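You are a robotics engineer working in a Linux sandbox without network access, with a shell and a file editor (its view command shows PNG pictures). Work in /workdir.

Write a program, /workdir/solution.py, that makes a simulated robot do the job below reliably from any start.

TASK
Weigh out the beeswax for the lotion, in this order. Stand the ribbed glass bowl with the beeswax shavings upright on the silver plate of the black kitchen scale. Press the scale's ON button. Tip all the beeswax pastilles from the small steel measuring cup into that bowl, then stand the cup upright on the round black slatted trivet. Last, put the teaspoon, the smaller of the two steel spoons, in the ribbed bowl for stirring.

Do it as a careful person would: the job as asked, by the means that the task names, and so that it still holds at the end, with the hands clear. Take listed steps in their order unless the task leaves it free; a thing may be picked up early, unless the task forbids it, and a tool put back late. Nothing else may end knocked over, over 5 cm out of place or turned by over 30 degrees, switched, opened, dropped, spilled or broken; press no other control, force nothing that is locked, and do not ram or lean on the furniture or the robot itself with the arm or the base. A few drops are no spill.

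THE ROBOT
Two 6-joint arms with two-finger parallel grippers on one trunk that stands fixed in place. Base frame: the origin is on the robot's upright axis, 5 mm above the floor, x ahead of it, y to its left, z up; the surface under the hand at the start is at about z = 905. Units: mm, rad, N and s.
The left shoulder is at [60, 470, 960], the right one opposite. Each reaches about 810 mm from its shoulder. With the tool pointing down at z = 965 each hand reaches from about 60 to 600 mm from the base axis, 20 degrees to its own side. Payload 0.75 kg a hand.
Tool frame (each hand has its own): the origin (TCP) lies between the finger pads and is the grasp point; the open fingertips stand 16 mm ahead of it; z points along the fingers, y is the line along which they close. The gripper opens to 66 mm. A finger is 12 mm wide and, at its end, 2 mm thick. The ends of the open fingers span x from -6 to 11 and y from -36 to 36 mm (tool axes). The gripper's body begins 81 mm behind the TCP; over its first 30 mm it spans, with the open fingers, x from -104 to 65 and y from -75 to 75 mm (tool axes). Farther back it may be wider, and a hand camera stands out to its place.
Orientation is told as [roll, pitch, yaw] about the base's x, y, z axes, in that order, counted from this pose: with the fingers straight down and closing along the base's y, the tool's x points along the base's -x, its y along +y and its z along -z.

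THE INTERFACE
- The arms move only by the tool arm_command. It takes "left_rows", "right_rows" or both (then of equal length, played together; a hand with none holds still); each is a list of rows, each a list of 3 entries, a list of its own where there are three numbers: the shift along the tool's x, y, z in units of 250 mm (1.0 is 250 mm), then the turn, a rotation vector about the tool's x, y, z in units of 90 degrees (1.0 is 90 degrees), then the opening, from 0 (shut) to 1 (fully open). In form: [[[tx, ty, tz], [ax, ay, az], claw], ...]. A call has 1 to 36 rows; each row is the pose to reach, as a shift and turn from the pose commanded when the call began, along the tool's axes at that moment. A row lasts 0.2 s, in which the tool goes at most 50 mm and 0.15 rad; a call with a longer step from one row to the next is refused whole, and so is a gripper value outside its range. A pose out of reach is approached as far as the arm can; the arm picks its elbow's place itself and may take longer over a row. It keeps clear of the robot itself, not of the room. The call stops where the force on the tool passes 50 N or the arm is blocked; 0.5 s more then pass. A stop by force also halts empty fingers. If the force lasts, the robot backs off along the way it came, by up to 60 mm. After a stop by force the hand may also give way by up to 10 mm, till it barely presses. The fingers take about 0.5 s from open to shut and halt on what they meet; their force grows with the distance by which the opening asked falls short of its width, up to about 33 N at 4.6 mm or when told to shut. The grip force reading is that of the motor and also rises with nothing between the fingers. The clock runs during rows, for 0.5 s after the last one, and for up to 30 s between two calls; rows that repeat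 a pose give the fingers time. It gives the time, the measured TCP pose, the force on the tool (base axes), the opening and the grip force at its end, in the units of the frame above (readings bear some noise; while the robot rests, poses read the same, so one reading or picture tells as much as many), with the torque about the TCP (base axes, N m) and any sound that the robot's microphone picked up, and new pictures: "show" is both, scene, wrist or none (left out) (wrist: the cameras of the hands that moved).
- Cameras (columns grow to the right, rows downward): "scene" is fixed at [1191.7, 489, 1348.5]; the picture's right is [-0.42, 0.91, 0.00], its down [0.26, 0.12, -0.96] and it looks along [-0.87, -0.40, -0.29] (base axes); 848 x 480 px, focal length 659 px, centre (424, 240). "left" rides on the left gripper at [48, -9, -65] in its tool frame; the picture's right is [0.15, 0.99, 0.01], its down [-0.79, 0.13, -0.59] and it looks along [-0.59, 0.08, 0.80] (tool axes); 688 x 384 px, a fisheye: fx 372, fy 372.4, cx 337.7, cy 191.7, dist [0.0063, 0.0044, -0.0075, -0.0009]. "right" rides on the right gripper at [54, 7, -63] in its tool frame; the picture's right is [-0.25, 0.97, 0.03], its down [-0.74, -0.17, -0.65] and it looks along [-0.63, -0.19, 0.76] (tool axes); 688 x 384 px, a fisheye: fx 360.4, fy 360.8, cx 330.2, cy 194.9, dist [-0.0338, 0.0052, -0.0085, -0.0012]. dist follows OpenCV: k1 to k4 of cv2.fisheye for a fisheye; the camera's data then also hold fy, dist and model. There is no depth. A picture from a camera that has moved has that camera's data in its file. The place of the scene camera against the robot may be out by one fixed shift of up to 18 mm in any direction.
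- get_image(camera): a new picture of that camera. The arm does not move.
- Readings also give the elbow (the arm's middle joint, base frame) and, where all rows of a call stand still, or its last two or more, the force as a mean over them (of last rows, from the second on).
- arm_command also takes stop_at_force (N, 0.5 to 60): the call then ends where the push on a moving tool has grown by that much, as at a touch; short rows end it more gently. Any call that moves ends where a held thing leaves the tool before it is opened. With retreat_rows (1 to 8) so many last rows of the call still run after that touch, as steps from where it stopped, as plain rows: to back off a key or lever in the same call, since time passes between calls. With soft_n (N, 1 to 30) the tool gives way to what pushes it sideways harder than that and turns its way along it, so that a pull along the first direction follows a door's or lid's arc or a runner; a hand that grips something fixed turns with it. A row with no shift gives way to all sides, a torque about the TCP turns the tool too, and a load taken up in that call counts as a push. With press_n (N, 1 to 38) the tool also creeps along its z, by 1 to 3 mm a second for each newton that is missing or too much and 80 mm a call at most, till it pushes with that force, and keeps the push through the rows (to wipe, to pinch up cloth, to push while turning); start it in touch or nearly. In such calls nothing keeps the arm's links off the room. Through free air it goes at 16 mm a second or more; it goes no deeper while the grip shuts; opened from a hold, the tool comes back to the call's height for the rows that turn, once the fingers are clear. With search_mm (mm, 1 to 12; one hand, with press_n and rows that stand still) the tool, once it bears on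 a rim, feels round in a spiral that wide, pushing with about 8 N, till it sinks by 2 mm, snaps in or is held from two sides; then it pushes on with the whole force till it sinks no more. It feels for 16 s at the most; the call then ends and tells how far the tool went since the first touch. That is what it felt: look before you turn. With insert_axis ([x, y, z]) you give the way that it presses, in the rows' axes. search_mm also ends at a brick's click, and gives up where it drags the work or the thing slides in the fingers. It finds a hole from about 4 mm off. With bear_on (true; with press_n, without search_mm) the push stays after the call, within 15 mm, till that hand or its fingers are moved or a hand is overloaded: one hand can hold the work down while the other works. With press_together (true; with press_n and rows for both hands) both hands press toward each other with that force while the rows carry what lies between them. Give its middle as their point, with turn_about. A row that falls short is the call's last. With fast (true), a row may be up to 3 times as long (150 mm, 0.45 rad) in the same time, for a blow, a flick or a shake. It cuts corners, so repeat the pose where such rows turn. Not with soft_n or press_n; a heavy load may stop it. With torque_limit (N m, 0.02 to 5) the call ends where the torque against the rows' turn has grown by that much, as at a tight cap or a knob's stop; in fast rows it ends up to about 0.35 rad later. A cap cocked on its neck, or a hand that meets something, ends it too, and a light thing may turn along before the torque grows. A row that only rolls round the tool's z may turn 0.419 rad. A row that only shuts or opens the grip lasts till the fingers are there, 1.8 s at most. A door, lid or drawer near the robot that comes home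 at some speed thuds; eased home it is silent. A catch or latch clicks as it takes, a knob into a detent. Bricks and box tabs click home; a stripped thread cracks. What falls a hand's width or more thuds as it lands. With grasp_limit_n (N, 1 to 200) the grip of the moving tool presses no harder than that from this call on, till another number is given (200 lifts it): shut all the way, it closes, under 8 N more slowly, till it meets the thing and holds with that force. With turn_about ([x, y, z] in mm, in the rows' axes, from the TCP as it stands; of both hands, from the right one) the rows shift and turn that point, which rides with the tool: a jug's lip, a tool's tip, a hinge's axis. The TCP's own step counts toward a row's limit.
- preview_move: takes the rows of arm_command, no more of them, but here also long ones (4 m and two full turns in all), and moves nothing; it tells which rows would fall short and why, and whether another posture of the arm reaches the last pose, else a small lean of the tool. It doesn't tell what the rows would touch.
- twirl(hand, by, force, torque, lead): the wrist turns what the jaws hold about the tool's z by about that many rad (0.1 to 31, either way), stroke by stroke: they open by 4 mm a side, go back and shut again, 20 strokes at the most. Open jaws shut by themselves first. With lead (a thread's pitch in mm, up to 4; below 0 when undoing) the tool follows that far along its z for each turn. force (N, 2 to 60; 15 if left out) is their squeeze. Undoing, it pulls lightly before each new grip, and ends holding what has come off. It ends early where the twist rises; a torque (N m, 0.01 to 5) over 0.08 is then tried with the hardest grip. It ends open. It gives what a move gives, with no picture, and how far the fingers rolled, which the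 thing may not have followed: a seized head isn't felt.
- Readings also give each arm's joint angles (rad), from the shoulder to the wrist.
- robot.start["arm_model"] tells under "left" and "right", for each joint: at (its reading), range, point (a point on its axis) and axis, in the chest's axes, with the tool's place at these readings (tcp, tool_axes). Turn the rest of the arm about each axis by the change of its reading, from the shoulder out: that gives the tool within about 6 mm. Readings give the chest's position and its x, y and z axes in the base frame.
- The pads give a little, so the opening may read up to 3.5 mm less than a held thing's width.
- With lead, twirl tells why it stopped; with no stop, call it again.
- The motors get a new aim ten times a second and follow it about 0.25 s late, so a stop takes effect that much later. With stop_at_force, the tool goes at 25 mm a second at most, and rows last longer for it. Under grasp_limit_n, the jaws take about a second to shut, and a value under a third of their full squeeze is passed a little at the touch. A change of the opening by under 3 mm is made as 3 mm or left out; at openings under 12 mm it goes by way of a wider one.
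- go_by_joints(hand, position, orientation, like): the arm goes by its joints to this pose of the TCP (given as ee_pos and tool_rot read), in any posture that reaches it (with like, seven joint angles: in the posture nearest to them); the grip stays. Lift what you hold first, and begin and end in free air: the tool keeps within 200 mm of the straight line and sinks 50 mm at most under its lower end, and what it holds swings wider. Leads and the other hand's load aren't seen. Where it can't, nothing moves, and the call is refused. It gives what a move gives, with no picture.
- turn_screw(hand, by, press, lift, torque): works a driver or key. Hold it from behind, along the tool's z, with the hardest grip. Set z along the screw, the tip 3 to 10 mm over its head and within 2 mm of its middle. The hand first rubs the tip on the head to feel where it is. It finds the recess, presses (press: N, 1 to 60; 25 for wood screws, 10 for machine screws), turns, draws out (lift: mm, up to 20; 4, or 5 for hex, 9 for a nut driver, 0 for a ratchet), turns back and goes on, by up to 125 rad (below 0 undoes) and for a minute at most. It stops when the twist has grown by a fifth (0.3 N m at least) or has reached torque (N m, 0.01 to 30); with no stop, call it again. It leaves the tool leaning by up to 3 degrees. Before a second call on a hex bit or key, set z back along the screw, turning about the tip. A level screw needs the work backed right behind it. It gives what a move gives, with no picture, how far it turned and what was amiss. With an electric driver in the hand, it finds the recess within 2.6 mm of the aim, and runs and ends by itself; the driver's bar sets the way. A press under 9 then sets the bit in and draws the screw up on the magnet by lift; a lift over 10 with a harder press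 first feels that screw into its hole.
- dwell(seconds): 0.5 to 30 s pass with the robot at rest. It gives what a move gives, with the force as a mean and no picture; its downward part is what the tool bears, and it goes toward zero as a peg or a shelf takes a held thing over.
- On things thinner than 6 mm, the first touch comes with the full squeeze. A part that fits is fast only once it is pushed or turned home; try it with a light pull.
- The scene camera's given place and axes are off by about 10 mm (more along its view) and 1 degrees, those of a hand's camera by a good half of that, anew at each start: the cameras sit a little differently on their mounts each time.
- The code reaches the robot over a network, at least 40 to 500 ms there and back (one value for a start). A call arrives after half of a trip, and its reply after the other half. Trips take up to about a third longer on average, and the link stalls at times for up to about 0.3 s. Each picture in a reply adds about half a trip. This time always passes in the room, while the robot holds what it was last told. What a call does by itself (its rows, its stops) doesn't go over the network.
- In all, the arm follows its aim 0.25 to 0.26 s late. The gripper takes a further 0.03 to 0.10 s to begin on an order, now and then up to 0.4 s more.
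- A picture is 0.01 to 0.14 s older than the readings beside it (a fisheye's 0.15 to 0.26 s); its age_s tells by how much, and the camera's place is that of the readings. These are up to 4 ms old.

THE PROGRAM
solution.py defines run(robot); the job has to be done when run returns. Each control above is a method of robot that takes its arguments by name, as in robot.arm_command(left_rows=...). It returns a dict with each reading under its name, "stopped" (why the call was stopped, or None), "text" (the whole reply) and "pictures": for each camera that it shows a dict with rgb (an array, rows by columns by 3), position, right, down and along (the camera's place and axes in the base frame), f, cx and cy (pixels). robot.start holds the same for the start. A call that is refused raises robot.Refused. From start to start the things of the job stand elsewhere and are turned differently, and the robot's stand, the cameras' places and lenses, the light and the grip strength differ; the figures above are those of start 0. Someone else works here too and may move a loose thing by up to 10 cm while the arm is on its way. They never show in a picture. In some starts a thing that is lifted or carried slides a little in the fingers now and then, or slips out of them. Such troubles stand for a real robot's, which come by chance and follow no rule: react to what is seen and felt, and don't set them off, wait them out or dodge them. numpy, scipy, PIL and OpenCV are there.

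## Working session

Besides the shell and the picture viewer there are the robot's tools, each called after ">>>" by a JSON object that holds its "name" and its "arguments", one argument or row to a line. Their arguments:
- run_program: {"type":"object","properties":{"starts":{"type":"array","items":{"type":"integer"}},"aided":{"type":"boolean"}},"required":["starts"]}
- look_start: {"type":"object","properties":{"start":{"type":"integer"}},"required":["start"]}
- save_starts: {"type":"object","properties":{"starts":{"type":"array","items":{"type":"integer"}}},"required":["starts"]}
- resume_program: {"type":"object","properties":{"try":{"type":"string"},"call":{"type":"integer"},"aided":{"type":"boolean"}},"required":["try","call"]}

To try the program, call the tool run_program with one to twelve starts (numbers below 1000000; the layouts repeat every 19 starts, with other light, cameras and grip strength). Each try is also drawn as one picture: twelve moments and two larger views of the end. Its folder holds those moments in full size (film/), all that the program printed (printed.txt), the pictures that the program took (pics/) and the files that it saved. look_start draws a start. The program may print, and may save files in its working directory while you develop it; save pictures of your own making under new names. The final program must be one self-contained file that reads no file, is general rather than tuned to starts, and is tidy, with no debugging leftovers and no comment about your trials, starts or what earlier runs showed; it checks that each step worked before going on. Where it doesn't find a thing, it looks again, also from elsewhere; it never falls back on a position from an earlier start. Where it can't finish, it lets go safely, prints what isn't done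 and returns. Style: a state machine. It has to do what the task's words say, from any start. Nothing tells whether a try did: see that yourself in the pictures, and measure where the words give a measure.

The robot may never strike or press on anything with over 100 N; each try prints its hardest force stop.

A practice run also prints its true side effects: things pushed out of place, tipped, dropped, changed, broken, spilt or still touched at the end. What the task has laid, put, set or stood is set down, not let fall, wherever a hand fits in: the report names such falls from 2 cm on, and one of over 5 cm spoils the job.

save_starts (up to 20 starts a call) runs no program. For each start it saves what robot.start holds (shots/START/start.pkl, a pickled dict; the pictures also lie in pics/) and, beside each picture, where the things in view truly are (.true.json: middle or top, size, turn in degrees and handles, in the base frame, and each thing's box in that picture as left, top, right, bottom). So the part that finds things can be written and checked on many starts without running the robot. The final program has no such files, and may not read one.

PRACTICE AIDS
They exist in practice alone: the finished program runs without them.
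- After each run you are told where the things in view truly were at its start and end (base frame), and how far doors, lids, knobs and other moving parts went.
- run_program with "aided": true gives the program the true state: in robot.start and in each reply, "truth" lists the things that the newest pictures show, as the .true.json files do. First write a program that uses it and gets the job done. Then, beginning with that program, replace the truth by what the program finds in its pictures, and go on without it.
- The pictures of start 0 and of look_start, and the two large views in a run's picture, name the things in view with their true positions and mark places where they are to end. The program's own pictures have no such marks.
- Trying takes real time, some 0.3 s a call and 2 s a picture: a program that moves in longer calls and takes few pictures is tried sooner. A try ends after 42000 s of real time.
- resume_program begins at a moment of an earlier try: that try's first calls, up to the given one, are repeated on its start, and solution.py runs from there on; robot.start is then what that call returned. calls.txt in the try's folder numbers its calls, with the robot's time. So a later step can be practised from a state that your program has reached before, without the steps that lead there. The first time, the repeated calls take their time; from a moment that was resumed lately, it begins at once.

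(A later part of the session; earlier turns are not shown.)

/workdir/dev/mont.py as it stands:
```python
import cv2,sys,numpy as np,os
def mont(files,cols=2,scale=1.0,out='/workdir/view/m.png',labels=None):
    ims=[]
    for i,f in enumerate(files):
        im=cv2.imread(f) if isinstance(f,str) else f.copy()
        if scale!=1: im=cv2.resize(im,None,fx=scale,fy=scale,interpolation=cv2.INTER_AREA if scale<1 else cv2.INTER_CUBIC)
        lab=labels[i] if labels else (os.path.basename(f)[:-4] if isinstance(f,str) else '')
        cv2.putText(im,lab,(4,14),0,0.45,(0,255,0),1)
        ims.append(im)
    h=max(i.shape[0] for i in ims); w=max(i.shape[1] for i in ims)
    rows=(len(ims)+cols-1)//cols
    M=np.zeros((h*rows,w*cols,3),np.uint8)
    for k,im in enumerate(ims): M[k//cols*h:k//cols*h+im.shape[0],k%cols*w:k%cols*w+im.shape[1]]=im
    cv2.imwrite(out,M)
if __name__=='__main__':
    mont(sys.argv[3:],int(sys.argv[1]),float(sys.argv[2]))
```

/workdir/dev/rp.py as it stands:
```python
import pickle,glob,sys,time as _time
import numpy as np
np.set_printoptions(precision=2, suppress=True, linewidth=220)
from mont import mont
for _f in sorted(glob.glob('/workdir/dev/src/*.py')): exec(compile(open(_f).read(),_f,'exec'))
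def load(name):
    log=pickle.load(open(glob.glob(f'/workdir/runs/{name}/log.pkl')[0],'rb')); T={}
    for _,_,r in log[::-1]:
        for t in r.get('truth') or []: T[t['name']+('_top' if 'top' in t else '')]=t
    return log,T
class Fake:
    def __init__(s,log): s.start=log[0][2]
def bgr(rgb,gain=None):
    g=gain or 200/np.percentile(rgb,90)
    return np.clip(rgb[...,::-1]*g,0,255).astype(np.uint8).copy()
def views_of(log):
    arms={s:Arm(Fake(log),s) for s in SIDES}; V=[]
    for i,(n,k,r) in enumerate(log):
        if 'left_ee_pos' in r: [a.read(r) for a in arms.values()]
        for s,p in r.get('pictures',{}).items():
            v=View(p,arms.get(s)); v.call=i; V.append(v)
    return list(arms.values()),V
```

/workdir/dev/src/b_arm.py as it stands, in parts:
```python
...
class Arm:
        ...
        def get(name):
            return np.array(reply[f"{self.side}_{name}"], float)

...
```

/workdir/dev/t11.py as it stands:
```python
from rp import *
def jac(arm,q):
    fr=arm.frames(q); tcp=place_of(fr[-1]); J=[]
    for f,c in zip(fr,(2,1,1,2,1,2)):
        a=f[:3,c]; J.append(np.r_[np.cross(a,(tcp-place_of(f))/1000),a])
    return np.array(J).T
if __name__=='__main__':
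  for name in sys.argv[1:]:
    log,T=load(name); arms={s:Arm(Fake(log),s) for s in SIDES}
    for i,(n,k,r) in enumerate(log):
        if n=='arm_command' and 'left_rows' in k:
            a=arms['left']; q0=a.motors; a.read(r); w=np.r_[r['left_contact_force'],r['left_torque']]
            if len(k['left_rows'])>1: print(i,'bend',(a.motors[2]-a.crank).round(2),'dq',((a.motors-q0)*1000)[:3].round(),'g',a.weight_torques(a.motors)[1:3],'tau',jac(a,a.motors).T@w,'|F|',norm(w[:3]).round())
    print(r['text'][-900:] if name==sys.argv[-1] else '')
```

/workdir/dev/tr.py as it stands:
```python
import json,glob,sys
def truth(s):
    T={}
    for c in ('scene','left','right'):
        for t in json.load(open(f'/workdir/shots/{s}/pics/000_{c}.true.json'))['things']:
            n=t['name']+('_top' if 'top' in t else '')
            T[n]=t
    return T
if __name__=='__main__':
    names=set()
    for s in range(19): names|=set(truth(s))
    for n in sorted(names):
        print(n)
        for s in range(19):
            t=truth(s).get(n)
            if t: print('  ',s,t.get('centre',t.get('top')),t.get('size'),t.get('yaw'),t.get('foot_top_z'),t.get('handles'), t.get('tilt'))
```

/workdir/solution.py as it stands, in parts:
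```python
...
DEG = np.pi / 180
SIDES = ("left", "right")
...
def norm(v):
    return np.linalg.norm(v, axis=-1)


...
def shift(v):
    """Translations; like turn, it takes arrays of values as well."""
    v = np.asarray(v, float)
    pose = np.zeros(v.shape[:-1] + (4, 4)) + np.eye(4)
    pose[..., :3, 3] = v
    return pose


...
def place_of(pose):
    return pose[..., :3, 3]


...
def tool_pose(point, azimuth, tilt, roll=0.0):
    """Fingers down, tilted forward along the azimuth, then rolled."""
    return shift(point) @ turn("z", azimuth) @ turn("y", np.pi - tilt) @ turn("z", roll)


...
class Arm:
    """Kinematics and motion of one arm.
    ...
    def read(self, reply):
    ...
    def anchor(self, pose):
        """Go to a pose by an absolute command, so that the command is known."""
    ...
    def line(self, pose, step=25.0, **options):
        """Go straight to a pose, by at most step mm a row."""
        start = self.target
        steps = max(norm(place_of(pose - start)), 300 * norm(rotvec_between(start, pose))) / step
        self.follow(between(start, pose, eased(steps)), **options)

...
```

```bash
cd /workdir && cat runs/007_start2/log.txt | cut -c1-260 && cd dev && python3 t11.py 007_start2 007_start12 006_start2 | cut -c1-220
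```

```text
add 2.9343628883361816 20
solve 3.6437597274780273
counter 920.1817868380963 [920.0, 934.0] 0.29900851954737007
[-0.98 -0.33  0.11  2.28 -2.38  0.4 ] [-0.    0.01  0.13  0.01 -0.36  0.  ] [ -1.19  -4.37 -11.57]
[ 0.64 -0.07 -0.14 -2.63 -1.29 -0.09] [ 0.    0.    0.02 -0.01  0.41 -0.  ] [-0.2  -2.88  0.36]
1.013650712520854 left (np.float64(195.0), np.float64(45.0), np.int64(0), np.float64(29.999999999999996)) [-0.99  0.77  0.81 -0.08  0.75  0.45]
pre 33 err [-1.23  0.94 -2.66] dq [-1. -2. 10. -1. -2. -1.] gap 65.9 0.1 [3.3, -5.6, 7.2] [{'centre': [491.0, -103.0, 965.0], 'tilt': 0, 'yaw': -92.0, 'foot_top_z': [920.0, 1010.0]}]
pre 36 err [ 0.03  1.68 -2.56] dq [ 3. -1.  7. -5.  2.  4.] gap 40.2 0.1 [-13.9, 21.8, -4.3] [{'centre': [491.0, -103.0, 965.0], 'tilt': 0, 'yaw': -92.0, 'foot_top_z': [920.0, 1010.0]}]
at 43 err [0.6  0.48 1.45] dq [ 2. -2. -0. -2.  0.  2.] gap 40.2 0.2 [-20.5, 27.0, -6.7] [{'centre': [491.0, -102.0, 965.0], 'tilt': 0, 'yaw': -92.0, 'foot_top_z': [920.0, 1010.0]}]
shut 47 err [1.65 0.6  3.09] dq [  4.   3. -16.  -4.  14.   2.] gap 5.9 33.0 [-20.1, 27.0, -1.3] [{'centre': [490.0, -101.0, 965.0], 'tilt': 1, 'yaw': -90.0, 'foot_top_z': [919.0, 1012.0]}]
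lift 50 err [ 0.75  1.21 -6.97] dq [ 4. 12. -7. -7. 15. -5.] gap 5.9 32.9 [-21.4, 29.6, -11.1] [{'centre': [487.0, -100.0, 967.0], 'tilt': 4, 'yaw': -89.0, 'foot_top_z': [915.0, 1019.0]}]
lift 53 err [ 1.15  1.38 -7.97] dq [  4.  10.  -1.  -4.   9. -10.] gap 5.9 33.2 [-16.5, 23.8, -11.7] [{'centre': [487.0, -99.0, 982.0], 'tilt': 4, 'yaw': -89.0, 'foot_top_z': [930.0, 1035.0]}]
lift 57 err [ 1.42  1.86 -7.88] dq [  4.   6.   8.  -1.   5. -10.] gap 5.9 33.1 [-22.9, 33.2, -14.1] [{'centre': [487.0, -99.0, 1001.0], 'tilt': 4, 'yaw': -89.0, 'foot_top_z': [949.0, 1053.0]}]
   STOPPED call 58 stopped in row 3 (left hand): the force on the tool passed its limit at 50 N (the readings are from after the stop); the commanded pose is now the measured one
Traceback (most recent call last):
  File "solution.py", line 644, in run
    try: _run(rec)
         ~~~~^^^^^
  File "solution.py", line 601, in run
    arm.line(shift(32 * Z) @ b, step=18); st(robot, arm, 'over', scene=True)
    ~~~~~~~~^^^^^^^^^^^^^^^^^^^^^^^^^^^^
  File "solution.py", line 292, in line
    self.follow(between(start, pose, eased(steps)), **options)
    ~~~~~~~~~~~^^^^^^^^^^^^^^^^^^^^^^^^^^^^^^^^^^^^^^^^^^^^^^^
  File "solution.py", line 286, in follow
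    self.play(path, **options)
    ~~~~~~~~~^^^^^^^^^^^^^^^^^
  File "solution.py", line 278, in play
    self.take(reply)
    ~~~~~~~~~^^^^^^^
  File "solution.py", line 253, in take
    raise Retry(f"the {self.side} arm was stopped: {reply['stopped']}")
<run_path>.Retry: the left arm was stopped: stopped in row 3 (left hand): the force on the tool passed its limit at 50 N (the readings are from after the stop); the commanded pose is now the measured one
cpu 7
4 bend 0.65 dq [-609.  306. -245.] g [5.01 2.8 ] tau [-0.07  2.55  6.23 -0.01  4.69  0.03] |F| 27.0
7 bend 1.33 dq [-693. -647.  679.] g [1.7  2.99] tau [ 0.48 -0.71 -4.98  0.31 -2.61 -0.04] |F| 18.0
10 bend 0.6 dq [ 171.  732. -729.] g [5.5  2.88] tau [-0.34  3.37  6.93 -0.1   4.9   0.04] |F| 31.0
13 bend 0.91 dq [ 349. -478.  312.] g [2.7  2.59] tau [-0.29 -0.99 -5.02 -0.19 -3.51 -0.09] |F| 21.0
31 bend 0.99 dq [-443.  578.   84.] g [6.65 3.54] tau [-0.16 -3.65 -3.23 -0.09 -1.04  0.06] |F| 8.0
34 bend 0.84 dq [  -4.  167. -151.] g [7.37 3.54] tau [-0.15  2.29  6.53  0.15  4.62 -0.01] |F| 25.0
37 bend 0.63 dq [  -5.  192. -213.] g [8.07 3.54] tau [ 0.22  2.84  7.03  0.17  5.1  -0.06] |F| 33.0
44 bend 0.59 dq [  2.   5. -16.] g [8.11 3.54] tau [-1.27 -0.68  4.77 -0.13  4.62  0.02] |F| 33.0
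48 bend 0.54 dq [  0.  11. -50.] g [8.13 3.53] tau [-1.41  6.78  9.93 -0.26  6.81 -0.17] |F| 39.0
51 bend 0.47 dq [  0.   8. -68.] g [8.14 3.52] tau [-0.67  5.5   7.77 -0.22  5.54 -0.22] |F| 32.0
54 bend 0.38 dq [  0.  16. -87.] g [8.16 3.48] tau [-0.65  7.3   9.83 -0.2   7.5  -0.24] |F| 42.0
58 bend 0.51 dq [  4. -24. 124.] g [8.11 3.5 ] tau [-0.05  4.78  8.1   0.25  6.12 -0.04] |F| 35.0

4 bend 0.66 dq [-611.  302. -237.] g [5.   2.81] tau [0.53 2.09 5.07 0.19 3.76 0.08] |F| 22.0
7 bend 1.33 dq [-696. -651.  677.] g [1.66 2.98] tau [ 0.44 -0.21 -3.74  0.26 -2.04 -0.03] |F| 15.0
10 bend 0.59 dq [ 176.  745. -740.] g [5.54 2.88] tau [-0.09  2.74  5.78 -0.    4.12  0.02] |F| 27.0
13 bend 0.91 dq [ 340. -485.  320.] g [2.7 2.6] tau [-0.24 -0.45 -4.05 -0.1  -3.14 -0.04] |F| 18.0
31 bend 0.61 dq [-502.  696. -295.] g [6.93 3.3 ] tau [ 0.8   2.63  6.23  0.13  5.37 -0.04] |F| 25.0
34 bend 0.66 dq [ 0. 72. 47.] g [7.29 3.37] tau [-0.68 -3.77 -2.96 -0.09 -0.89  0.04] |F| 8.0
37 bend 0.64 dq [  0. 103. -19.] g [7.7  3.39] tau [ 0.17  2.95  6.72 -0.05  5.51 -0.01] |F| 26.0
42 bend 0.65 dq [ 0. -2.  0.] g [7.69 3.4 ] tau [ 0.46 -0.8  -3.07  0.24 -2.95 -0.02] |F| 13.0
46 bend 0.59 dq [  2.  13. -52.] g [7.72 3.38] tau [-0.05  6.73  9.49 -0.18  6.36  0.01] |F| 33.0
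49 bend 0.51 dq [  0.  14. -79.] g [7.74 3.35] tau [-0.18  5.71  8.01 -0.25  5.68 -0.07] |F| 30.0
52 bend 0.41 dq [   0.   26. -106.] g [7.78 3.31] tau [-0.08  7.23  9.28 -0.25  6.92 -0.08] |F| 36.0
56 bend 0.59 dq [ -7. -61. 185.] g [7.61 3.35] tau [-0.12  6.51  9.04 -0.4   6.   -0.14] |F| 32.0

3 bend 0.65 dq [-342.  554. -743.] g [5.01 2.8 ] tau [-0.08  1.7   5.07 -0.15  4.15  0.08] |F| 23.0
5 bend 1.32 dq [-701. -646.  675.] g [1.69 2.98] tau [ 0.45 -0.77 -4.6   0.26 -2.36 -0.03] |F| 17.0
7 bend 0.61 dq [ 174.  729. -715.] g [5.52 2.89] tau [-0.47  3.25  6.86 -0.12  4.85  0.03] |F| 31.0
9 bend 0.92 dq [ 353. -480.  307.] g [2.68 2.61] tau [-0.29  0.11 -2.78 -0.24 -2.49  0.01] |F| 13.0
29 bend 1.29 dq [209.  83. 370.] g [3.64 3.1 ] tau [-0.12 -1.81 -2.26 -0.04 -0.08 -0.02] |F| 8.0
34 bend 1.4 dq [-143.  106.  128.] g [4.28 3.15] tau [ 0.56 -2.28 -2.7   0.36 -0.21  0.03] |F| 9.0
40 bend 1.18 dq [  62. -241. -219.] g [2.75 2.96] tau [-0.22  2.44  2.23 -0.13 -0.24 -0.02] |F| 9.0
41 bend 0.5 dq [ -48.  782. -674.] g [6.96 3.2 ] tau [-0.53  4.02  7.73  0.39  6.66  0.05] |F| 32.0
45 bend 0.36 dq [ -16.  213. -157.] g [7.79 3.3 ] tau [ 0.39  3.04  6.13  0.14  6.01 -0.04] |F| 30.0
51 bend 1.16 dq [ -36. -965.  804.] g [2.83 2.95] tau [ 0.51 -0.3  -4.81  0.31 -3.58 -0.02] |F| 18.0
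52 bend 0.87 dq [-452.  487. -291.] g [5.61 3.12] tau [0.55 2.85 6.79 0.17 4.52 0.08] |F| 24.0
56 bend 1.23 dq [ 84. -60. 375.] g [5.46 3.28] tau [-0.74 -0.5  -6.04 -0.21 -4.1  -0.02] |F| 22.0
59 bend 1.19 dq [  42. -443.  -47.] g [2.72 2.96] tau [-0.38  2.93  2.39 -0.14 -0.48 -0.02] |F| 10.0
time_s: 86.0
left_ee_pos: [253.4, 252.2, 1193.0]
left_tool_rot: [-0.033, -0.159, -0.822]
left_contact_force: [0.7, -2.4, -8.9]
left_torque: [-0.25, -0.33, 0.09]
left_finger_gap: 65.9
left_grip_force: 0.1
left_joint angles: [0.822, -0.239, 0.0, 1.382, 0.033, 1.84, 0.009]
left_elbow: [50.7, 480.0, 1266.0]
right_ee_pos: [228.3, -228.4, 1183.6]
right_tool_rot: [0.037, -0.166, 0.939]
right_contact_force: [7.1, 9.0, 5.7]
right_torque: [0.38, -0.17, 0.05]
right_finger_gap: 65.9
right_grip_force: 0.0
right_joint angles: [0.937, -0.248, 0.0, 1.424, 0.038, 1.798, 0.005]
right_elbow: [51.0, -483.0, 1264.9]
right joints allow a turn about the tool's z of: [2.967, -2.967]
chest position: [0.0, 0.1, 959.9]
chest axes: [[1.0, 0.0, 0.0], [0.0, 1.0, 0.0], [0.0, 0.0, 1.0]]
```

View /workdir/start0/pics/000_scene.png

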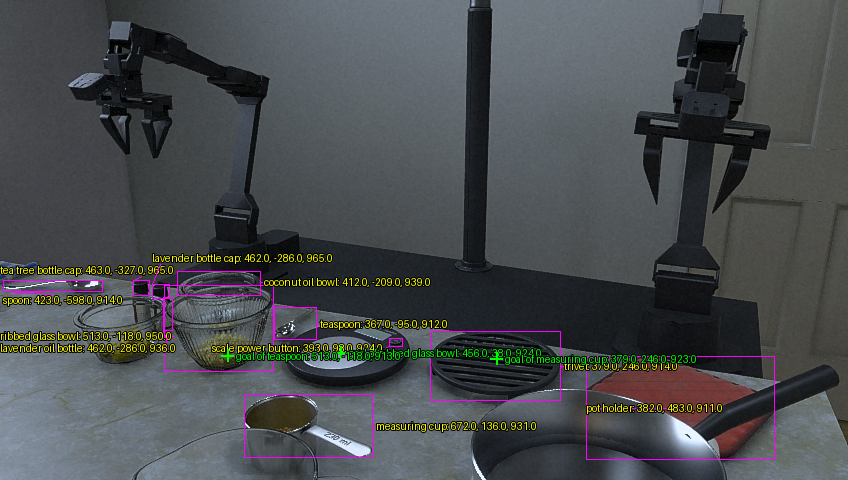

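```bash
cd /workdir && cat > dev/e7.py <<'EOF'
def run(robot):
    for side in SIDES:
        arm = Arm(robot, side)
        def at(bend):
            d = 2 * 303 * np.cos(bend / 2); el = 35 * DEG
            return tool_pose(arm.shoulder + d * np.array([np.cos(el), 0, np.sin(el)]), 0, 50 * DEG) @ shift(200 * Z)
        arm.anchor(at(1.3))
        for step in (10, 30):
            for bend in (0.8, 0.65, 0.55, 0.45, 0.35):
                try:
                    tag = 'out'
                    arm.line(at(bend), step=step); f1 = norm(np.array(robot.log[-1][2][side + '_contact_force']))
                    tag = 'in'
                    arm.line(at(bend + 0.08), step=step); f2 = norm(np.array(robot.log[-1][2][side + '_contact_force']))
                    tag = 'out2'
                    arm.line(at(bend), step=step)
                    tag = 'in2'
                    arm.line(at(1.3), step=step)
                    print(side, step, bend, 'ok', f1.round(), f2.round())
                except Retry as e:
                    r0 = arm.reading; print(side, step, bend, 'STOP', tag, arm.motors[2] - arm.crank)
                    r = robot.arm_command(**{side + '_rows': [[[0, 0, 0], [0, 0, 0], 1]] * 3}); arm.read(r)
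                    print('   after hold', place_of(arm.reading - r0))
                    arm.anchor(at(1.3))
EOF
cat dev/src/[a-d]*.py dev/e7.py dev/wrap.py > solution.py; cd dev; python3 -c "
from rp import *
log,T=load('007_start2')
print(log[58][2]['text'][:1200])
for t in T.values(): print(t)
"
```

```text
time_s: 63.8
left_ee_pos: [431.5, -102.9, 1005.0]
left_tool_rot: [0.208, -0.689, -1.422]
left_contact_force: [-18.5, 28.1, -9.5]
left_torque: [-0.15, -0.14, 0.1]
left_finger_gap: 5.9
left_grip_force: 33.6
left_joint angles: [0.97, 0.784, 0.0, 0.702, 0.106, 0.949, -0.408]
left_elbow: [204.0, 261.0, 1129.9]
right_ee_pos: [296.0, -333.8, 1247.4]
right_tool_rot: [-0.023, -0.125, 0.693]
right_contact_force: [5.4, 3.7, 11.1]
right_torque: [-0.22, 0.33, -0.06]
right_finger_gap: 65.9
right_grip_force: 0.1
right_joint angles: [0.524, -0.173, 0.0, 1.103, -0.002, 2.086, -0.169]
right_elbow: [66.0, -466.9, 1266.1]
left joints allow a turn about the tool's z of: [2.618, -3.491]
chest position: [0.0, 0.1, 959.9]
chest axes: [[1.0, 0.0001, -0.0001], [-0.0001, 1.0, 0.0001], [0.0001, -0.0001, 1.0]]
stops so far: 1, the hardest at 50 N
stopped in row 3 (left hand): the force on the tool passed its limit at 50 N (the readings are from after the stop); the commanded pose is now the measured one
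{'name': 'ribbed glass bowl', 'centre': [491.0, -103.0, 965.0], 'size': [144.0, 144.0, 90.0], 'yaw': -92.0, 'tilt': 0, 'foot_top_z': [920.0, 1010.0]}
{'name': 'scale plate', 'top': [432.0, 312.0, 940.0], 'size': [100.0, 100.0], 'yaw': -104.0}
{'name': 'scale power button', 'centre': [372.0, 376.0, 939.0], 'handles': [[372.0, 376.0, 941.0]], 'moves': 'slides', 'axis': [0.0, 0.0, -1.0], 'now': -0.0, 'shut_open': [0.0, 2.0]}
{'name': 'measuring cup', 'centre': [687.0, 162.0, 946.0], 'size': [165.0, 78.0, 52.0], 'yaw': 86.0, 'tilt': 0, 'foot_top_z': [920.0, 972.0], 'handles': [[691.0, 211.0, 970.0]]}
{'name': 'trivet', 'top': [422.0, 71.0, 938.0], 'size': [122.0, 122.0], 'yaw': -178.0}
{'name': 'teaspoon', 'centre': [352.0, -67.0, 927.0], 'size': [140.0, 29.0, 14.0], 'yaw': 10.0, 'tilt': 0, 'foot_top_z': [920.0, 934.0], 'handles': [[333.0, -70.0, 927.0]]}
{'name': 'coconut oil bowl', 'centre': [382.0, -182.0, 954.0], 'size': [127.0, 127.0, 69.0], 'yaw': -92.0, 'tilt': 0, 'foot_top_z': [920.0, 989.0]}
{'name': 'coconut oil lump', 'centre': [404.0, -192.0, 933.0], 'corners': [[419.0, -195.0, 934.0], [390.0, -183.0, 930.0], [388.0, -190.0, 930.0], [417.0, -200.0, 936.0]], 'top_z': 942.0}
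{'name': 'lavender bottle cap', 'centre': [423.0, -264.0, 981.0], 'size': [22.0, 22.0, 18.0], 'yaw': -73.0, 'tilt': 0, 'foot_top_z': [972.0, 989.0]}
{'name': 'lavender oil bottle', 'centre': [423.0, -264.0, 952.0], 'size': [29.0, 29.0, 64.0], 'yaw': -73.0, 'tilt': 0, 'foot_top_z': [920.0, 983.0]}
{'name': 'shea butter bowl', 'centre': [518.0, -251.0, 954.0], 'size': [127.0, 127.0, 69.0], 'yaw': -82.0, 'tilt': 0, 'foot_top_z': [920.0, 989.0]}
{'name': 'shea butter lump', 'centre': [537.0, -242.0, 935.0], 'corners': [[553.0, -243.0, 941.0], [539.0, -225.0, 933.0], [524.0, -243.0, 934.0], [538.0, -259.0, 934.0]], 'top_z': 947.0}
{'name': 'trivet', 'centre': [422.0, 71.0, 929.0], 'size': [180.0, 180.0, 18.0], 'yaw': -178.0, 'tilt': 0, 'foot_top_z': [920.0, 938.0]}
{'name': 'tea tree bottle cap', 'centre': [417.0, -321.0, 981.0], 'size': [22.0, 22.0, 18.0], 'yaw': -104.0, 'tilt': 0, 'foot_top_z': [972.0, 989.0]}
{'name': 'scale tare button', 'centre': [349.0, 285.0, 939.0], 'handles': [[349.0, 285.0, 941.0]], 'moves': 'slides', 'axis': [0.0, 0.0, -1.0], 'now': -0.0, 'shut_open': [0.0, 2.0]}
{'name': 'tea tree oil bottle', 'centre': [417.0, -321.0, 952.0], 'size': [29.0, 29.0, 64.0], 'yaw': -104.0, 'tilt': 0, 'foot_top_z': [920.0, 983.0]}
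{'name': 'kitchen scale', 'centre': [411.0, 317.0, 930.0], 'size': [180.0, 180.0, 20.0], 'yaw': -104.0, 'tilt': 0, 'foot_top_z': [920.0, 939.0]}
{'name': 'timer dial', 'centre': [463.0, -624.0, 968.0], 'moves': 'turns', 'axis': [0.0, 0.0, -1.0], 'pivot': [463.0, -624.0, 959.0], 'now': 0.0, 'shut_open': [0.0, 355.0]}
{'name': 'spoon', 'centre': [353.0, -577.0, 929.0], 'size': [189.0, 39.0, 18.0], 'yaw': 61.0, 'tilt': 0, 'foot_top_z': [920.0, 938.0], 'handles': [[340.0, -600.0, 928.0]]}
{'name': 'kitchen timer', 'centre': [463.0, -624.0, 937.0], 'size': [62.0, 62.0, 34.0], 'yaw': -107.0, 'tilt': 0, 'foot_top_z': [920.0, 954.0]}
{'name': 'lotion jar lid', 'centre': [569.0, -528.0, 967.0], 'size': [66.0, 65.0, 12.0], 'yaw': -86.0, 'tilt': 0, 'foot_top_z': [961.0, 973.0]}
{'name': 'lotion jar', 'centre': [569.0, -528.0, 945.0], 'size': [66.0, 66.0, 50.0], 'yaw': -86.0, 'tilt': 0, 'foot_top_z': [920.0, 970.0]}
{'name': 'hot plate dial', 'centre': [607.0, 382.0, 988.0], 'handles': [[607.0, 382.0, 995.0]], 'moves': 'turns', 'axis': [0.0, 0.0, -1.0], 'pivot': [607.0, 382.0, 979.0], 'now': 0.0, 'shut_open': [0.0, 165.0]}
{'name': 'pot holder', 'centre': [434.0, 552.0, 926.0], 'size': [182.0, 201.0, 12.0], 'yaw': -97.0, 'tilt': 0, 'foot_top_z': [920.0, 932.0]}
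```

>>> {"name": "run_program", "arguments": {
  "starts": [0,1,2,3,9,12],
  "aided": true
}}

```text
start 0: the program ran to its end; ended at 156 s after 82 calls; force stops 0; side effects: none; picture: runs/008_start0/film.png
truly, at the start (base frame, mm): ribbed glass bowl middle [513.0, -118.0, 950.0], turned -86.0 degrees; scale plate top [456.0, 38.0, 924.0], turned -101.0 degrees; scale power button middle [393.0, 98.0, 924.0], slid to -0.0 (shut 0.0, open 2.0); measuring cup middle [672.0, 136.0, 931.0], turned 80.0 degrees; trivet top [379.0, 246.0, 923.0], turned 101.0 degrees; teaspoon middle [367.0, -95.0, 912.0], turned 10.0 degrees; pot holder middle [382.0, 483.0, 911.0], turned -111.0 degrees; spoon middle [423.0, -598.0, 914.0], turned 110.0 degrees; tea tree bottle cap middle [463.0, -327.0, 965.0], turned -95.0 degrees; lavender bottle cap middle [462.0, -286.0, 965.0], turned -67.0 degrees; tea tree oil bottle middle [463.0, -327.0, 936.0], turned -95.0 degrees; trivet middle [379.0, 246.0, 914.0], turned 101.0 degrees; lavender oil bottle middle [462.0, -286.0, 936.0], turned -67.0 degrees; hot plate dial middle [577.0, 376.0, 972.0], turned to 0.0 degrees (shut 0.0, open 165.0); timer dial middle [540.0, -640.0, 952.0], turned to 0.0 degrees (shut 0.0, open 355.0); coconut oil bowl middle [412.0, -209.0, 939.0], turned -86.0 degrees
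truly, at the end (base frame, mm): ribbed glass bowl middle [513.0, -118.0, 950.0], turned -86.0 degrees; scale plate top [456.0, 38.0, 924.0], turned -101.0 degrees; scale power button middle [393.0, 98.0, 924.0], slid to -0.0 (shut 0.0, open 2.0); measuring cup middle [672.0, 136.0, 931.0], turned 80.0 degrees; trivet top [379.0, 246.0, 923.0], turned 101.0 degrees; teaspoon middle [367.0, -95.0, 912.0], turned 10.0 degrees; shallow saucepan middle [657.0, 490.0, 1022.0], turned 134.0 degrees; lotion jar lid middle [624.0, -531.0, 952.0], turned -134.0 degrees; hot plate dial middle [577.0, 376.0, 972.0], turned to 0.0 degrees (shut 0.0, open 165.0); electric hot plate middle [667.0, 433.0, 941.0], turned -86.0 degrees; lotion jar middle [624.0, -531.0, 930.0], turned -134.0 degrees; lotion jar lid middle [728.0, -550.0, 952.0], turned -6.0 degrees; lotion jar lid middle [674.0, -625.0, 952.0], turned -46.0 degrees; lotion jar middle [728.0, -550.0, 930.0], turned -6.0 degrees; tea tree bottle cap middle [463.0, -327.0, 965.0], turned -95.0 degrees; lotion jar middle [674.0, -625.0, 930.0], turned -46.0 degrees
truly, parts that move: scale power button slides from 0 (shut) to 2 (open) mm: -0 at the start, -0 to -0 on the way, -0 at the end; hot plate dial turns from 0 (shut) to 165 (open) degrees: 0 at the start, 0 to 0 on the way, 0 at the end; timer dial turns from 0 (shut) to 355 (open) degrees: 0 at the start, 0 to 0 on the way, 0 at the end; left beater turns from 0 (shut) to 360 (open) degrees: 0 at the start, 0 to 0 on the way, 0 at the end; right beater turns from 0 (shut) to 360 (open) degrees: -0 at the start, -0 to -0 on the way, -0 at the end
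right 30 0.35 ok 32.0 36.0
cpu 1

start 1: the program ran to its end; ended at 150 s after 82 calls; force stops 0; side effects: none; picture: runs/008_start1/film.png
truly, at the start (base frame, mm): ribbed glass bowl middle [503.0, -168.0, 961.0], turned -87.0 degrees; scale plate top [449.0, 4.0, 936.0], turned -96.0 degrees; scale power button middle [381.0, 58.0, 935.0], slid to -0.0 (shut 0.0, open 2.0); measuring cup middle [615.0, 91.0, 942.0], turned -174.0 degrees; trivet top [359.0, 238.0, 934.0], turned 6.0 degrees; teaspoon middle [340.0, -131.0, 923.0], turned -168.0 degrees; tea tree bottle cap middle [432.0, -398.0, 977.0], turned -112.0 degrees; pot holder middle [378.0, 514.0, 922.0], turned -89.0 degrees; tea tree oil bottle middle [432.0, -398.0, 948.0], turned -112.0 degrees; lavender bottle cap middle [448.0, -334.0, 977.0], turned -68.0 degrees; lavender oil bottle middle [448.0, -334.0, 948.0], turned -68.0 degrees; spoon middle [406.0, -652.0, 925.0], turned 57.0 degrees; coconut oil bowl middle [400.0, -256.0, 950.0], turned -87.0 degrees; trivet middle [359.0, 238.0, 925.0], turned 6.0 degrees; coconut oil lump middle [423.0, -265.0, 929.0]; coconut oil lump middle [389.0, -244.0, 929.0]
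truly, at the end (base frame, mm): ribbed glass bowl middle [503.0, -168.0, 961.0], turned -87.0 degrees; scale plate top [449.0, 4.0, 936.0], turned -96.0 degrees; scale power button middle [381.0, 58.0, 935.0], slid to -0.0 (shut 0.0, open 2.0); measuring cup middle [615.0, 91.0, 942.0], turned -174.0 degrees; trivet top [359.0, 238.0, 934.0], turned 6.0 degrees; teaspoon middle [340.0, -131.0, 923.0], turned -168.0 degrees; shallow saucepan middle [662.0, 437.0, 1033.0], turned 133.0 degrees; lotion jar lid middle [607.0, -590.0, 963.0], turned -57.0 degrees; electric hot plate middle [671.0, 379.0, 952.0], turned -87.0 degrees; hot plate dial middle [579.0, 324.0, 983.0], turned to 0.0 degrees (shut 0.0, open 165.0); lotion jar middle [607.0, -590.0, 941.0], turned -57.0 degrees; lotion jar lid middle [708.0, -606.0, 963.0], turned -7.0 degrees; tea tree bottle cap middle [432.0, -398.0, 977.0], turned -112.0 degrees; shea butter bowl middle [542.0, -314.0, 950.0], turned -77.0 degrees; lotion jar middle [708.0, -606.0, 941.0], turned -7.0 degrees; lavender bottle cap middle [448.0, -334.0, 977.0], turned -68.0 degrees
truly, parts that move: scale power button slides from 0 (shut) to 2 (open) mm: -0 at the start, -0 to -0 on the way, -0 at the end; hot plate dial turns from 0 (shut) to 165 (open) degrees: 0 at the start, 0 to 0 on the way, 0 at the end
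right 30 0.35 ok 34.0 39.0
cpu 1

start 2: the program ran to its end; ended at 148 s after 82 calls; force stops 0; side effects: none; picture: runs/008_start2/film.png
truly, at the start (base frame, mm): ribbed glass bowl middle [491.0, -103.0, 965.0], turned -92.0 degrees; scale plate top [432.0, 312.0, 940.0], turned -104.0 degrees; scale power button middle [372.0, 376.0, 939.0], slid to -0.0 (shut 0.0, open 2.0); measuring cup middle [687.0, 162.0, 946.0], turned 86.0 degrees; trivet top [422.0, 71.0, 938.0], turned -178.0 degrees; teaspoon middle [352.0, -67.0, 927.0], turned 10.0 degrees; spoon middle [353.0, -577.0, 929.0], turned 61.0 degrees; tea tree bottle cap middle [417.0, -321.0, 981.0], turned -104.0 degrees; pot holder middle [434.0, 552.0, 926.0], turned -97.0 degrees; tea tree oil bottle middle [417.0, -321.0, 952.0], turned -104.0 degrees; scale tare button middle [349.0, 285.0, 939.0], slid to -0.0 (shut 0.0, open 2.0); timer dial middle [463.0, -624.0, 968.0], turned to 0.0 degrees (shut 0.0, open 355.0); kitchen scale middle [411.0, 317.0, 930.0], turned -104.0 degrees; lavender bottle cap middle [423.0, -264.0, 981.0], turned -73.0 degrees; kitchen timer middle [463.0, -624.0, 937.0], turned -107.0 degrees; lavender oil bottle middle [423.0, -264.0, 952.0], turned -73.0 degrees
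truly, at the end (base frame, mm): ribbed glass bowl middle [491.0, -103.0, 965.0], turned -92.0 degrees; scale plate top [432.0, 312.0, 940.0], turned -104.0 degrees; scale power button middle [372.0, 376.0, 939.0], slid to -0.0 (shut 0.0, open 2.0); measuring cup middle [687.0, 162.0, 946.0], turned 86.0 degrees; trivet top [422.0, 71.0, 938.0], turned -178.0 degrees; teaspoon middle [352.0, -67.0, 927.0], turned 10.0 degrees; hot plate dial middle [607.0, 382.0, 988.0], turned to 0.0 degrees (shut 0.0, open 165.0); shallow saucepan middle [699.0, 487.0, 1037.0], turned 128.0 degrees; lotion jar lid middle [569.0, -528.0, 967.0], turned -86.0 degrees; lotion jar lid middle [660.0, -555.0, 967.0], turned -12.0 degrees; lotion jar middle [569.0, -528.0, 945.0], turned -86.0 degrees; electric hot plate middle [703.0, 429.0, 956.0], turned -92.0 degrees; lotion jar middle [660.0, -555.0, 945.0], turned -12.0 degrees; lotion jar lid middle [598.0, -624.0, 967.0], turned -52.0 degrees; lotion jar middle [598.0, -624.0, 945.0], turned -52.0 degrees; timer dial middle [463.0, -624.0, 968.0], turned to 0.0 degrees (shut 0.0, open 355.0)
truly, parts that move: scale power button slides from 0 (shut) to 2 (open) mm: -0 at the start, -0 to -0 on the way, -0 at the end; scale tare button slides from 0 (shut) to 2 (open) mm: -0 at the start, -0 to -0 on the way, -0 at the end; timer dial turns from 0 (shut) to 355 (open) degrees: 0 at the start, 0 to 0 on the way, 0 at the end; hot plate dial turns from 0 (shut) to 165 (open) degrees: 0 at the start, 0 to 0 on the way, 0 at the end; left beater turns from 0 (shut) to 360 (open) degrees: 0 at the start, 0 to 0 on the way, 0 at the end; right beater turns from 0 (shut) to 360 (open) degrees: -0 at the start, -0 to -0 on the way, -0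 at the end
right 30 0.35 ok 30.0 36.0
cpu 1

start 3: the program ran to its end; ended at 147 s after 82 calls; force stops 0; side effects: none; picture: runs/008_start3/film.png
truly, at the start (base frame, mm): ribbed glass bowl middle [456.0, -53.0, 947.0], turned -89.0 degrees; scale plate top [366.0, 319.0, 921.0], turned -103.0 degrees; scale power button middle [304.0, 381.0, 921.0], slid to -0.0 (shut 0.0, open 2.0); measuring cup middle [630.0, 30.0, 928.0], turned -103.0 degrees; trivet top [369.0, 106.0, 920.0], turned 8.0 degrees; teaspoon middle [308.0, -29.0, 909.0], turned 16.0 degrees; spoon middle [345.0, -544.0, 910.0], turned 38.0 degrees; tea tree bottle cap middle [353.0, -273.0, 962.0], turned -134.0 degrees; timer dial middle [457.0, -576.0, 949.0], turned to 0.0 degrees (shut 0.0, open 355.0); kitchen scale middle [344.0, 324.0, 911.0], turned -103.0 degrees; scale tare button middle [283.0, 290.0, 921.0], slid to -0.0 (shut 0.0, open 2.0); kitchen timer middle [457.0, -576.0, 919.0], turned -104.0 degrees; pot holder middle [347.0, 644.0, 908.0], turned -89.0 degrees; tea tree oil bottle middle [353.0, -273.0, 933.0], turned -134.0 degrees; hot plate dial middle [544.0, 437.0, 969.0], turned to 0.0 degrees (shut 0.0, open 165.0); lotion jar lid middle [551.0, -479.0, 949.0], turned -111.0 degrees
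truly, at the end (base frame, mm): ribbed glass bowl middle [456.0, -53.0, 947.0], turned -89.0 degrees; scale plate top [366.0, 319.0, 921.0], turned -103.0 degrees; scale power button middle [304.0, 381.0, 921.0], slid to -0.0 (shut 0.0, open 2.0); measuring cup middle [630.0, 30.0, 928.0], turned -103.0 degrees; trivet top [369.0, 106.0, 920.0], turned 8.0 degrees; teaspoon middle [308.0, -29.0, 909.0], turned 16.0 degrees; shallow saucepan middle [629.0, 547.0, 1019.0], turned 131.0 degrees; hot plate dial middle [544.0, 437.0, 969.0], turned to 0.0 degrees (shut 0.0, open 165.0); lotion jar lid middle [650.0, -496.0, 949.0], turned -9.0 degrees; lotion jar lid middle [551.0, -479.0, 949.0], turned -111.0 degrees; electric hot plate middle [637.0, 489.0, 938.0], turned -89.0 degrees; lotion jar lid middle [592.0, -567.0, 949.0], turned -49.0 degrees; lotion jar middle [650.0, -496.0, 927.0], turned -9.0 degrees; lotion jar middle [551.0, -479.0, 927.0], turned -111.0 degrees; left beater middle [670.0, -658.0, 1051.0], turned to 0.0 degrees (shut 0.0, open 360.0); lotion jar middle [592.0, -567.0, 927.0], turned -49.0 degrees
truly, parts that move: scale power button slides from 0 (shut) to 2 (open) mm: -0 at the start, -0 to -0 on the way, -0 at the end; timer dial turns from 0 (shut) to 355 (open) degrees: 0 at the start, 0 to 0 on the way, 0 at the end; scale tare button slides from 0 (shut) to 2 (open) mm: -0 at the start, -0 to -0 on the way, -0 at the end; hot plate dial turns from 0 (shut) to 165 (open) degrees: 0 at the start, 0 to 0 on the way, 0 at the end; left beater turns from 0 (shut) to 360 (open) degrees: 0 at the start, 0 to 0 on the way, 0 at the end; right beater turns from 0 (shut) to 360 (open) degrees: -0 at the start, -0 to -0 on the way, -0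 at the end
right 30 0.35 ok 30.0 35.0
cpu 1

start 9: the program ran to its end; ended at 152 s after 82 calls; force stops 0; side effects: none; picture: runs/008_start9/film.png
truly, at the start (base frame, mm): ribbed glass bowl middle [535.0, -215.0, 961.0], turned -89.0 degrees; scale plate top [468.0, -21.0, 936.0], turned -86.0 degrees; scale power button middle [391.0, 20.0, 936.0], slid to -0.0 (shut 0.0, open 2.0); measuring cup middle [651.0, 33.0, 942.0], turned -124.0 degrees; trivet top [433.0, 177.0, 934.0], turned -86.0 degrees; teaspoon middle [391.0, -189.0, 923.0], turned 15.0 degrees; lavender bottle cap middle [435.0, -396.0, 977.0], turned -82.0 degrees; tea tree bottle cap middle [494.0, -455.0, 977.0], turned -61.0 degrees; lavender oil bottle middle [435.0, -396.0, 948.0], turned -82.0 degrees; pot holder middle [423.0, 468.0, 922.0], turned -66.0 degrees; tea tree oil bottle middle [494.0, -455.0, 948.0], turned -61.0 degrees; coconut oil bowl middle [429.0, -299.0, 951.0], turned -89.0 degrees; spoon middle [407.0, -693.0, 925.0], turned 53.0 degrees; shea butter bowl middle [568.0, -362.0, 951.0], turned -79.0 degrees; shea butter lump middle [583.0, -380.0, 928.0]; shea butter lump middle [587.0, -352.0, 931.0]
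truly, at the end (base frame, mm): ribbed glass bowl middle [535.0, -215.0, 961.0], turned -89.0 degrees; scale plate top [468.0, -21.0, 936.0], turned -86.0 degrees; scale power button middle [391.0, 20.0, 936.0], slid to -0.0 (shut 0.0, open 2.0); measuring cup middle [651.0, 33.0, 942.0], turned -124.0 degrees; trivet top [433.0, 177.0, 934.0], turned -86.0 degrees; teaspoon middle [391.0, -189.0, 923.0], turned 15.0 degrees; tea tree bottle cap middle [494.0, -455.0, 977.0], turned -61.0 degrees; shea butter bowl middle [568.0, -362.0, 951.0], turned -79.0 degrees; shallow saucepan middle [717.0, 383.0, 1033.0], turned 131.0 degrees; lotion jar lid middle [635.0, -635.0, 963.0], turned -43.0 degrees; lavender bottle cap middle [435.0, -396.0, 977.0], turned -82.0 degrees; electric hot plate middle [724.0, 325.0, 952.0], turned -89.0 degrees; lotion jar middle [635.0, -635.0, 941.0], turned -43.0 degrees; pot holder middle [423.0, 468.0, 922.0], turned -66.0 degrees; lotion jar lid middle [723.0, -660.0, 963.0], turned -9.0 degrees; lotion jar middle [723.0, -660.0, 941.0], turned -9.0 degrees
truly, parts that move: scale power button slides from 0 (shut) to 2 (open) mm: -0 at the start, -0 to -0 on the way, -0 at the end
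right 30 0.35 ok 33.0 38.0
cpu 1

start 12: the program ran to its end; ended at 169 s after 82 calls; force stops 0; side effects: none; picture: runs/008_start12/film.png
truly, at the start (base frame, mm): ribbed glass bowl middle [445.0, -59.0, 953.0], turned -92.0 degrees; scale plate top [386.0, 104.0, 928.0], turned -101.0 degrees; scale power button middle [322.0, 164.0, 928.0], slid to -0.0 (shut 0.0, open 2.0); measuring cup middle [576.0, 136.0, 934.0], turned 165.0 degrees; trivet top [336.0, 373.0, 926.0], turned 18.0 degrees; teaspoon middle [299.0, -27.0, 916.0], turned 12.0 degrees; spoon middle [295.0, -527.0, 917.0], turned 69.0 degrees; tea tree bottle cap middle [393.0, -321.0, 969.0], turned -70.0 degrees; trivet middle [336.0, 373.0, 917.0], turned 18.0 degrees; timer dial middle [418.0, -581.0, 956.0], turned to 0.0 degrees (shut 0.0, open 355.0); kitchen timer middle [418.0, -581.0, 926.0], turned -107.0 degrees; tea tree oil bottle middle [393.0, -321.0, 940.0], turned -70.0 degrees; pot holder middle [384.0, 615.0, 914.0], turned -79.0 degrees; lotion jar lid middle [529.0, -483.0, 955.0], turned -52.0 degrees; lavender bottle cap middle [358.0, -229.0, 969.0], turned -94.0 degrees; hot plate dial middle [560.0, 426.0, 976.0], turned to 0.0 degrees (shut 0.0, open 165.0)
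truly, at the end (base frame, mm): ribbed glass bowl middle [445.0, -59.0, 953.0], turned -92.0 degrees; scale plate top [386.0, 104.0, 928.0], turned -101.0 degrees; scale power button middle [322.0, 164.0, 928.0], slid to -0.0 (shut 0.0, open 2.0); measuring cup middle [576.0, 136.0, 934.0], turned 165.0 degrees; trivet top [336.0, 373.0, 926.0], turned 18.0 degrees; teaspoon middle [299.0, -27.0, 916.0], turned 12.0 degrees; shallow saucepan middle [651.0, 531.0, 1026.0], turned 128.0 degrees; hot plate dial middle [560.0, 426.0, 976.0], turned to 0.0 degrees (shut 0.0, open 165.0); lotion jar lid middle [615.0, -511.0, 955.0], turned -12.0 degrees; electric hot plate middle [656.0, 473.0, 944.0], turned -92.0 degrees; lotion jar lid middle [529.0, -483.0, 955.0], turned -52.0 degrees; lotion jar middle [615.0, -511.0, 933.0], turned -12.0 degrees; lotion jar lid middle [553.0, -580.0, 955.0], turned -52.0 degrees; lotion jar middle [529.0, -483.0, 933.0], turned -52.0 degrees; left beater middle [626.0, -674.0, 1058.0], turned to 0.0 degrees (shut 0.0, open 360.0); lotion jar middle [553.0, -580.0, 933.0], turned -52.0 degrees
truly, parts that move: scale power button slides from 0 (shut) to 2 (open) mm: -0 at the start, -0 to -0 on the way, -0 at the end; timer dial turns from 0 (shut) to 355 (open) degrees: 0 at the start, 0 to 0 on the way, 0 at the end; hot plate dial turns from 0 (shut) to 165 (open) degrees: 0 at the start, 0 to 0 on the way, 0 at the end; left beater turns from 0 (shut) to 360 (open) degrees: 0 at the start, 0 to 0 on the way, 0 at the end; right beater turns from 0 (shut) to 360 (open) degrees: -0 at the start, -0 to -0 on the way, -0 at the end
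right 30 0.35 ok 33.0 37.0
cpu 1
```

```bash
cd /workdir/dev && grep -c ok ../runs/008*/log.txt; head -10 ../runs/008_start1/log.txt; python3 -c "
from rp import *
from tr import truth
log,T=load('007_start2'); a=Arm(Fake(log),'left'); print(a.low,a.high,a.crank,a.shoulder)
names=set()
for s in range(19): names|=set(truth(s))
print(sorted(names))
for s in range(19):
    T=truth(s)
    for k in (s+19,s+38,s+57):
        try: T={**truth(k),**T}
        except: pass
    g=lambda n: (tuple(int(v) for v in T[n].get('centre',T[n].get('top'))[:2])+(int(T[n]['yaw']),)) if n in T else None
    print(s,[g(n) for n in ('ribbed glass bowl','scale plate_top','measuring cup','trivet_top','teaspoon','coconut oil bowl')])
"

```

```text
../runs/008_start0/log.txt:20
../runs/008_start1/log.txt:20
../runs/008_start12/log.txt:20
../runs/008_start2/log.txt:20
../runs/008_start3/log.txt:20
../runs/008_start9/log.txt:20
left 10 0.8 ok 25.0 27.0
left 10 0.65 ok 28.0 30.0
left 10 0.55 ok 29.0 33.0
left 10 0.45 ok 32.0 35.0
left 10 0.35 ok 34.0 37.0
left 30 0.8 ok 25.0 26.0
left 30 0.65 ok 28.0 29.0
left 30 0.55 ok 29.0 32.0
left 30 0.45 ok 31.0 34.0
left 30 0.35 ok 32.0 38.0
[-3.05 -1.82  0.4  -3.05  0.15 -3.05] [3.05 1.22 3.11 3.05 2.2  3.05] 0.1958864558075384 [ 60.  470.1 959.9]
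['coconut oil bowl', 'coconut oil lump', 'hot plate dial', 'kitchen scale', 'kitchen timer', 'lavender bottle cap', 'lavender oil bottle', 'lotion jar lid', 'measuring cup', 'pot holder', 'ribbed glass bowl', 'scale plate_top', 'scale power button', 'scale tare button', 'shea butter bowl', 'shea butter lump', 'silicone spatula', 'spoon', 'tea towel', 'tea tree bottle cap', 'tea tree oil bottle', 'teaspoon', 'timer dial', 'trivet', 'trivet_top']
0 [(513, -118, -86), (456, 38, -101), (672, 136, 80), (379, 246, 101), (367, -95, 10), (412, -209, -86)]
1 [(503, -168, -87), (449, 4, -96), (615, 91, -174), (359, 238, 6), (340, -131, -168), (400, -256, -87)]
2 [(491, -103, -92), (432, 312, -104), (687, 162, 86), (422, 71, -178), (352, -67, 10), None]
3 [(456, -53, -89), (366, 319, -103), (630, 30, -103), (369, 106, 8), (308, -29, 16), None]
4 [(523, -1, -86), (401, 370, -70), (670, 235, -172), (433, 161, 150), (375, 21, -159), None]
5 [(527, -332, -89), (479, -152, -90), (699, -247, -121), (411, 83, 154), (383, -311, 14), (421, -416, -89)]
6 [(478, -56, -86), (392, 349, -100), (641, 78, 143), (376, 143, 39), (333, -32, 9), None]
7 [(484, -104, -88), (418, 79, -102), (661, 98, -56), (391, 320, -9), (343, -65, 12), None]
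8 [(558, -273, -86), (473, -93, -89), (684, -114, 6), (412, 138, -18), (405, -265, 3), (458, -364, -86)]
9 [(535, -215, -89), (468, -21, -86), (651, 33, -124), (433, 177, -86), (391, -189, 15), (429, -299, -89)]
10 [(620, 224, 80), (429, 374, -92), (626, 509, -168), (367, 616, 61), (321, 194, -157), None]
11 [(497, -34, -84), (422, 121, -74), (619, 203, 59), (332, 353, -109), (352, -27, 19), None]
12 [(445, -59, -92), (386, 104, -101), (576, 136, 165), (336, 373, 18), (299, -27, 12), None]
13 [(493, -45, -84), (418, 134, -95), (625, 305, 31), (349, 387, 16), (346, -19, -156), None]
14 [(512, -173, -94), (469, 24, -84), (639, 78, 179), (434, 243, 78), (367, -134, 10), (399, -247, -94)]
15 [(552, -376, -84), (411, 42, -96), (666, -102, 62), (442, -201, 136), (399, -356, 6), (454, -469, -84)]
16 [(563, -411, 1), (420, -264, -97), (748, -324, -8), (381, -11, -59), (321, -407, 4), (343, -522, -95)]
17 [(427, -677, -96), (392, -245, -102), (561, -487, -126), (356, -474, 130), (281, -630, -6), (311, -748, -96)]
18 [(531, -173, -91), (466, -14, -93), (651, 131, 78), (419, 241, 5), (335, -239, 84), (422, -254, -91)]
```

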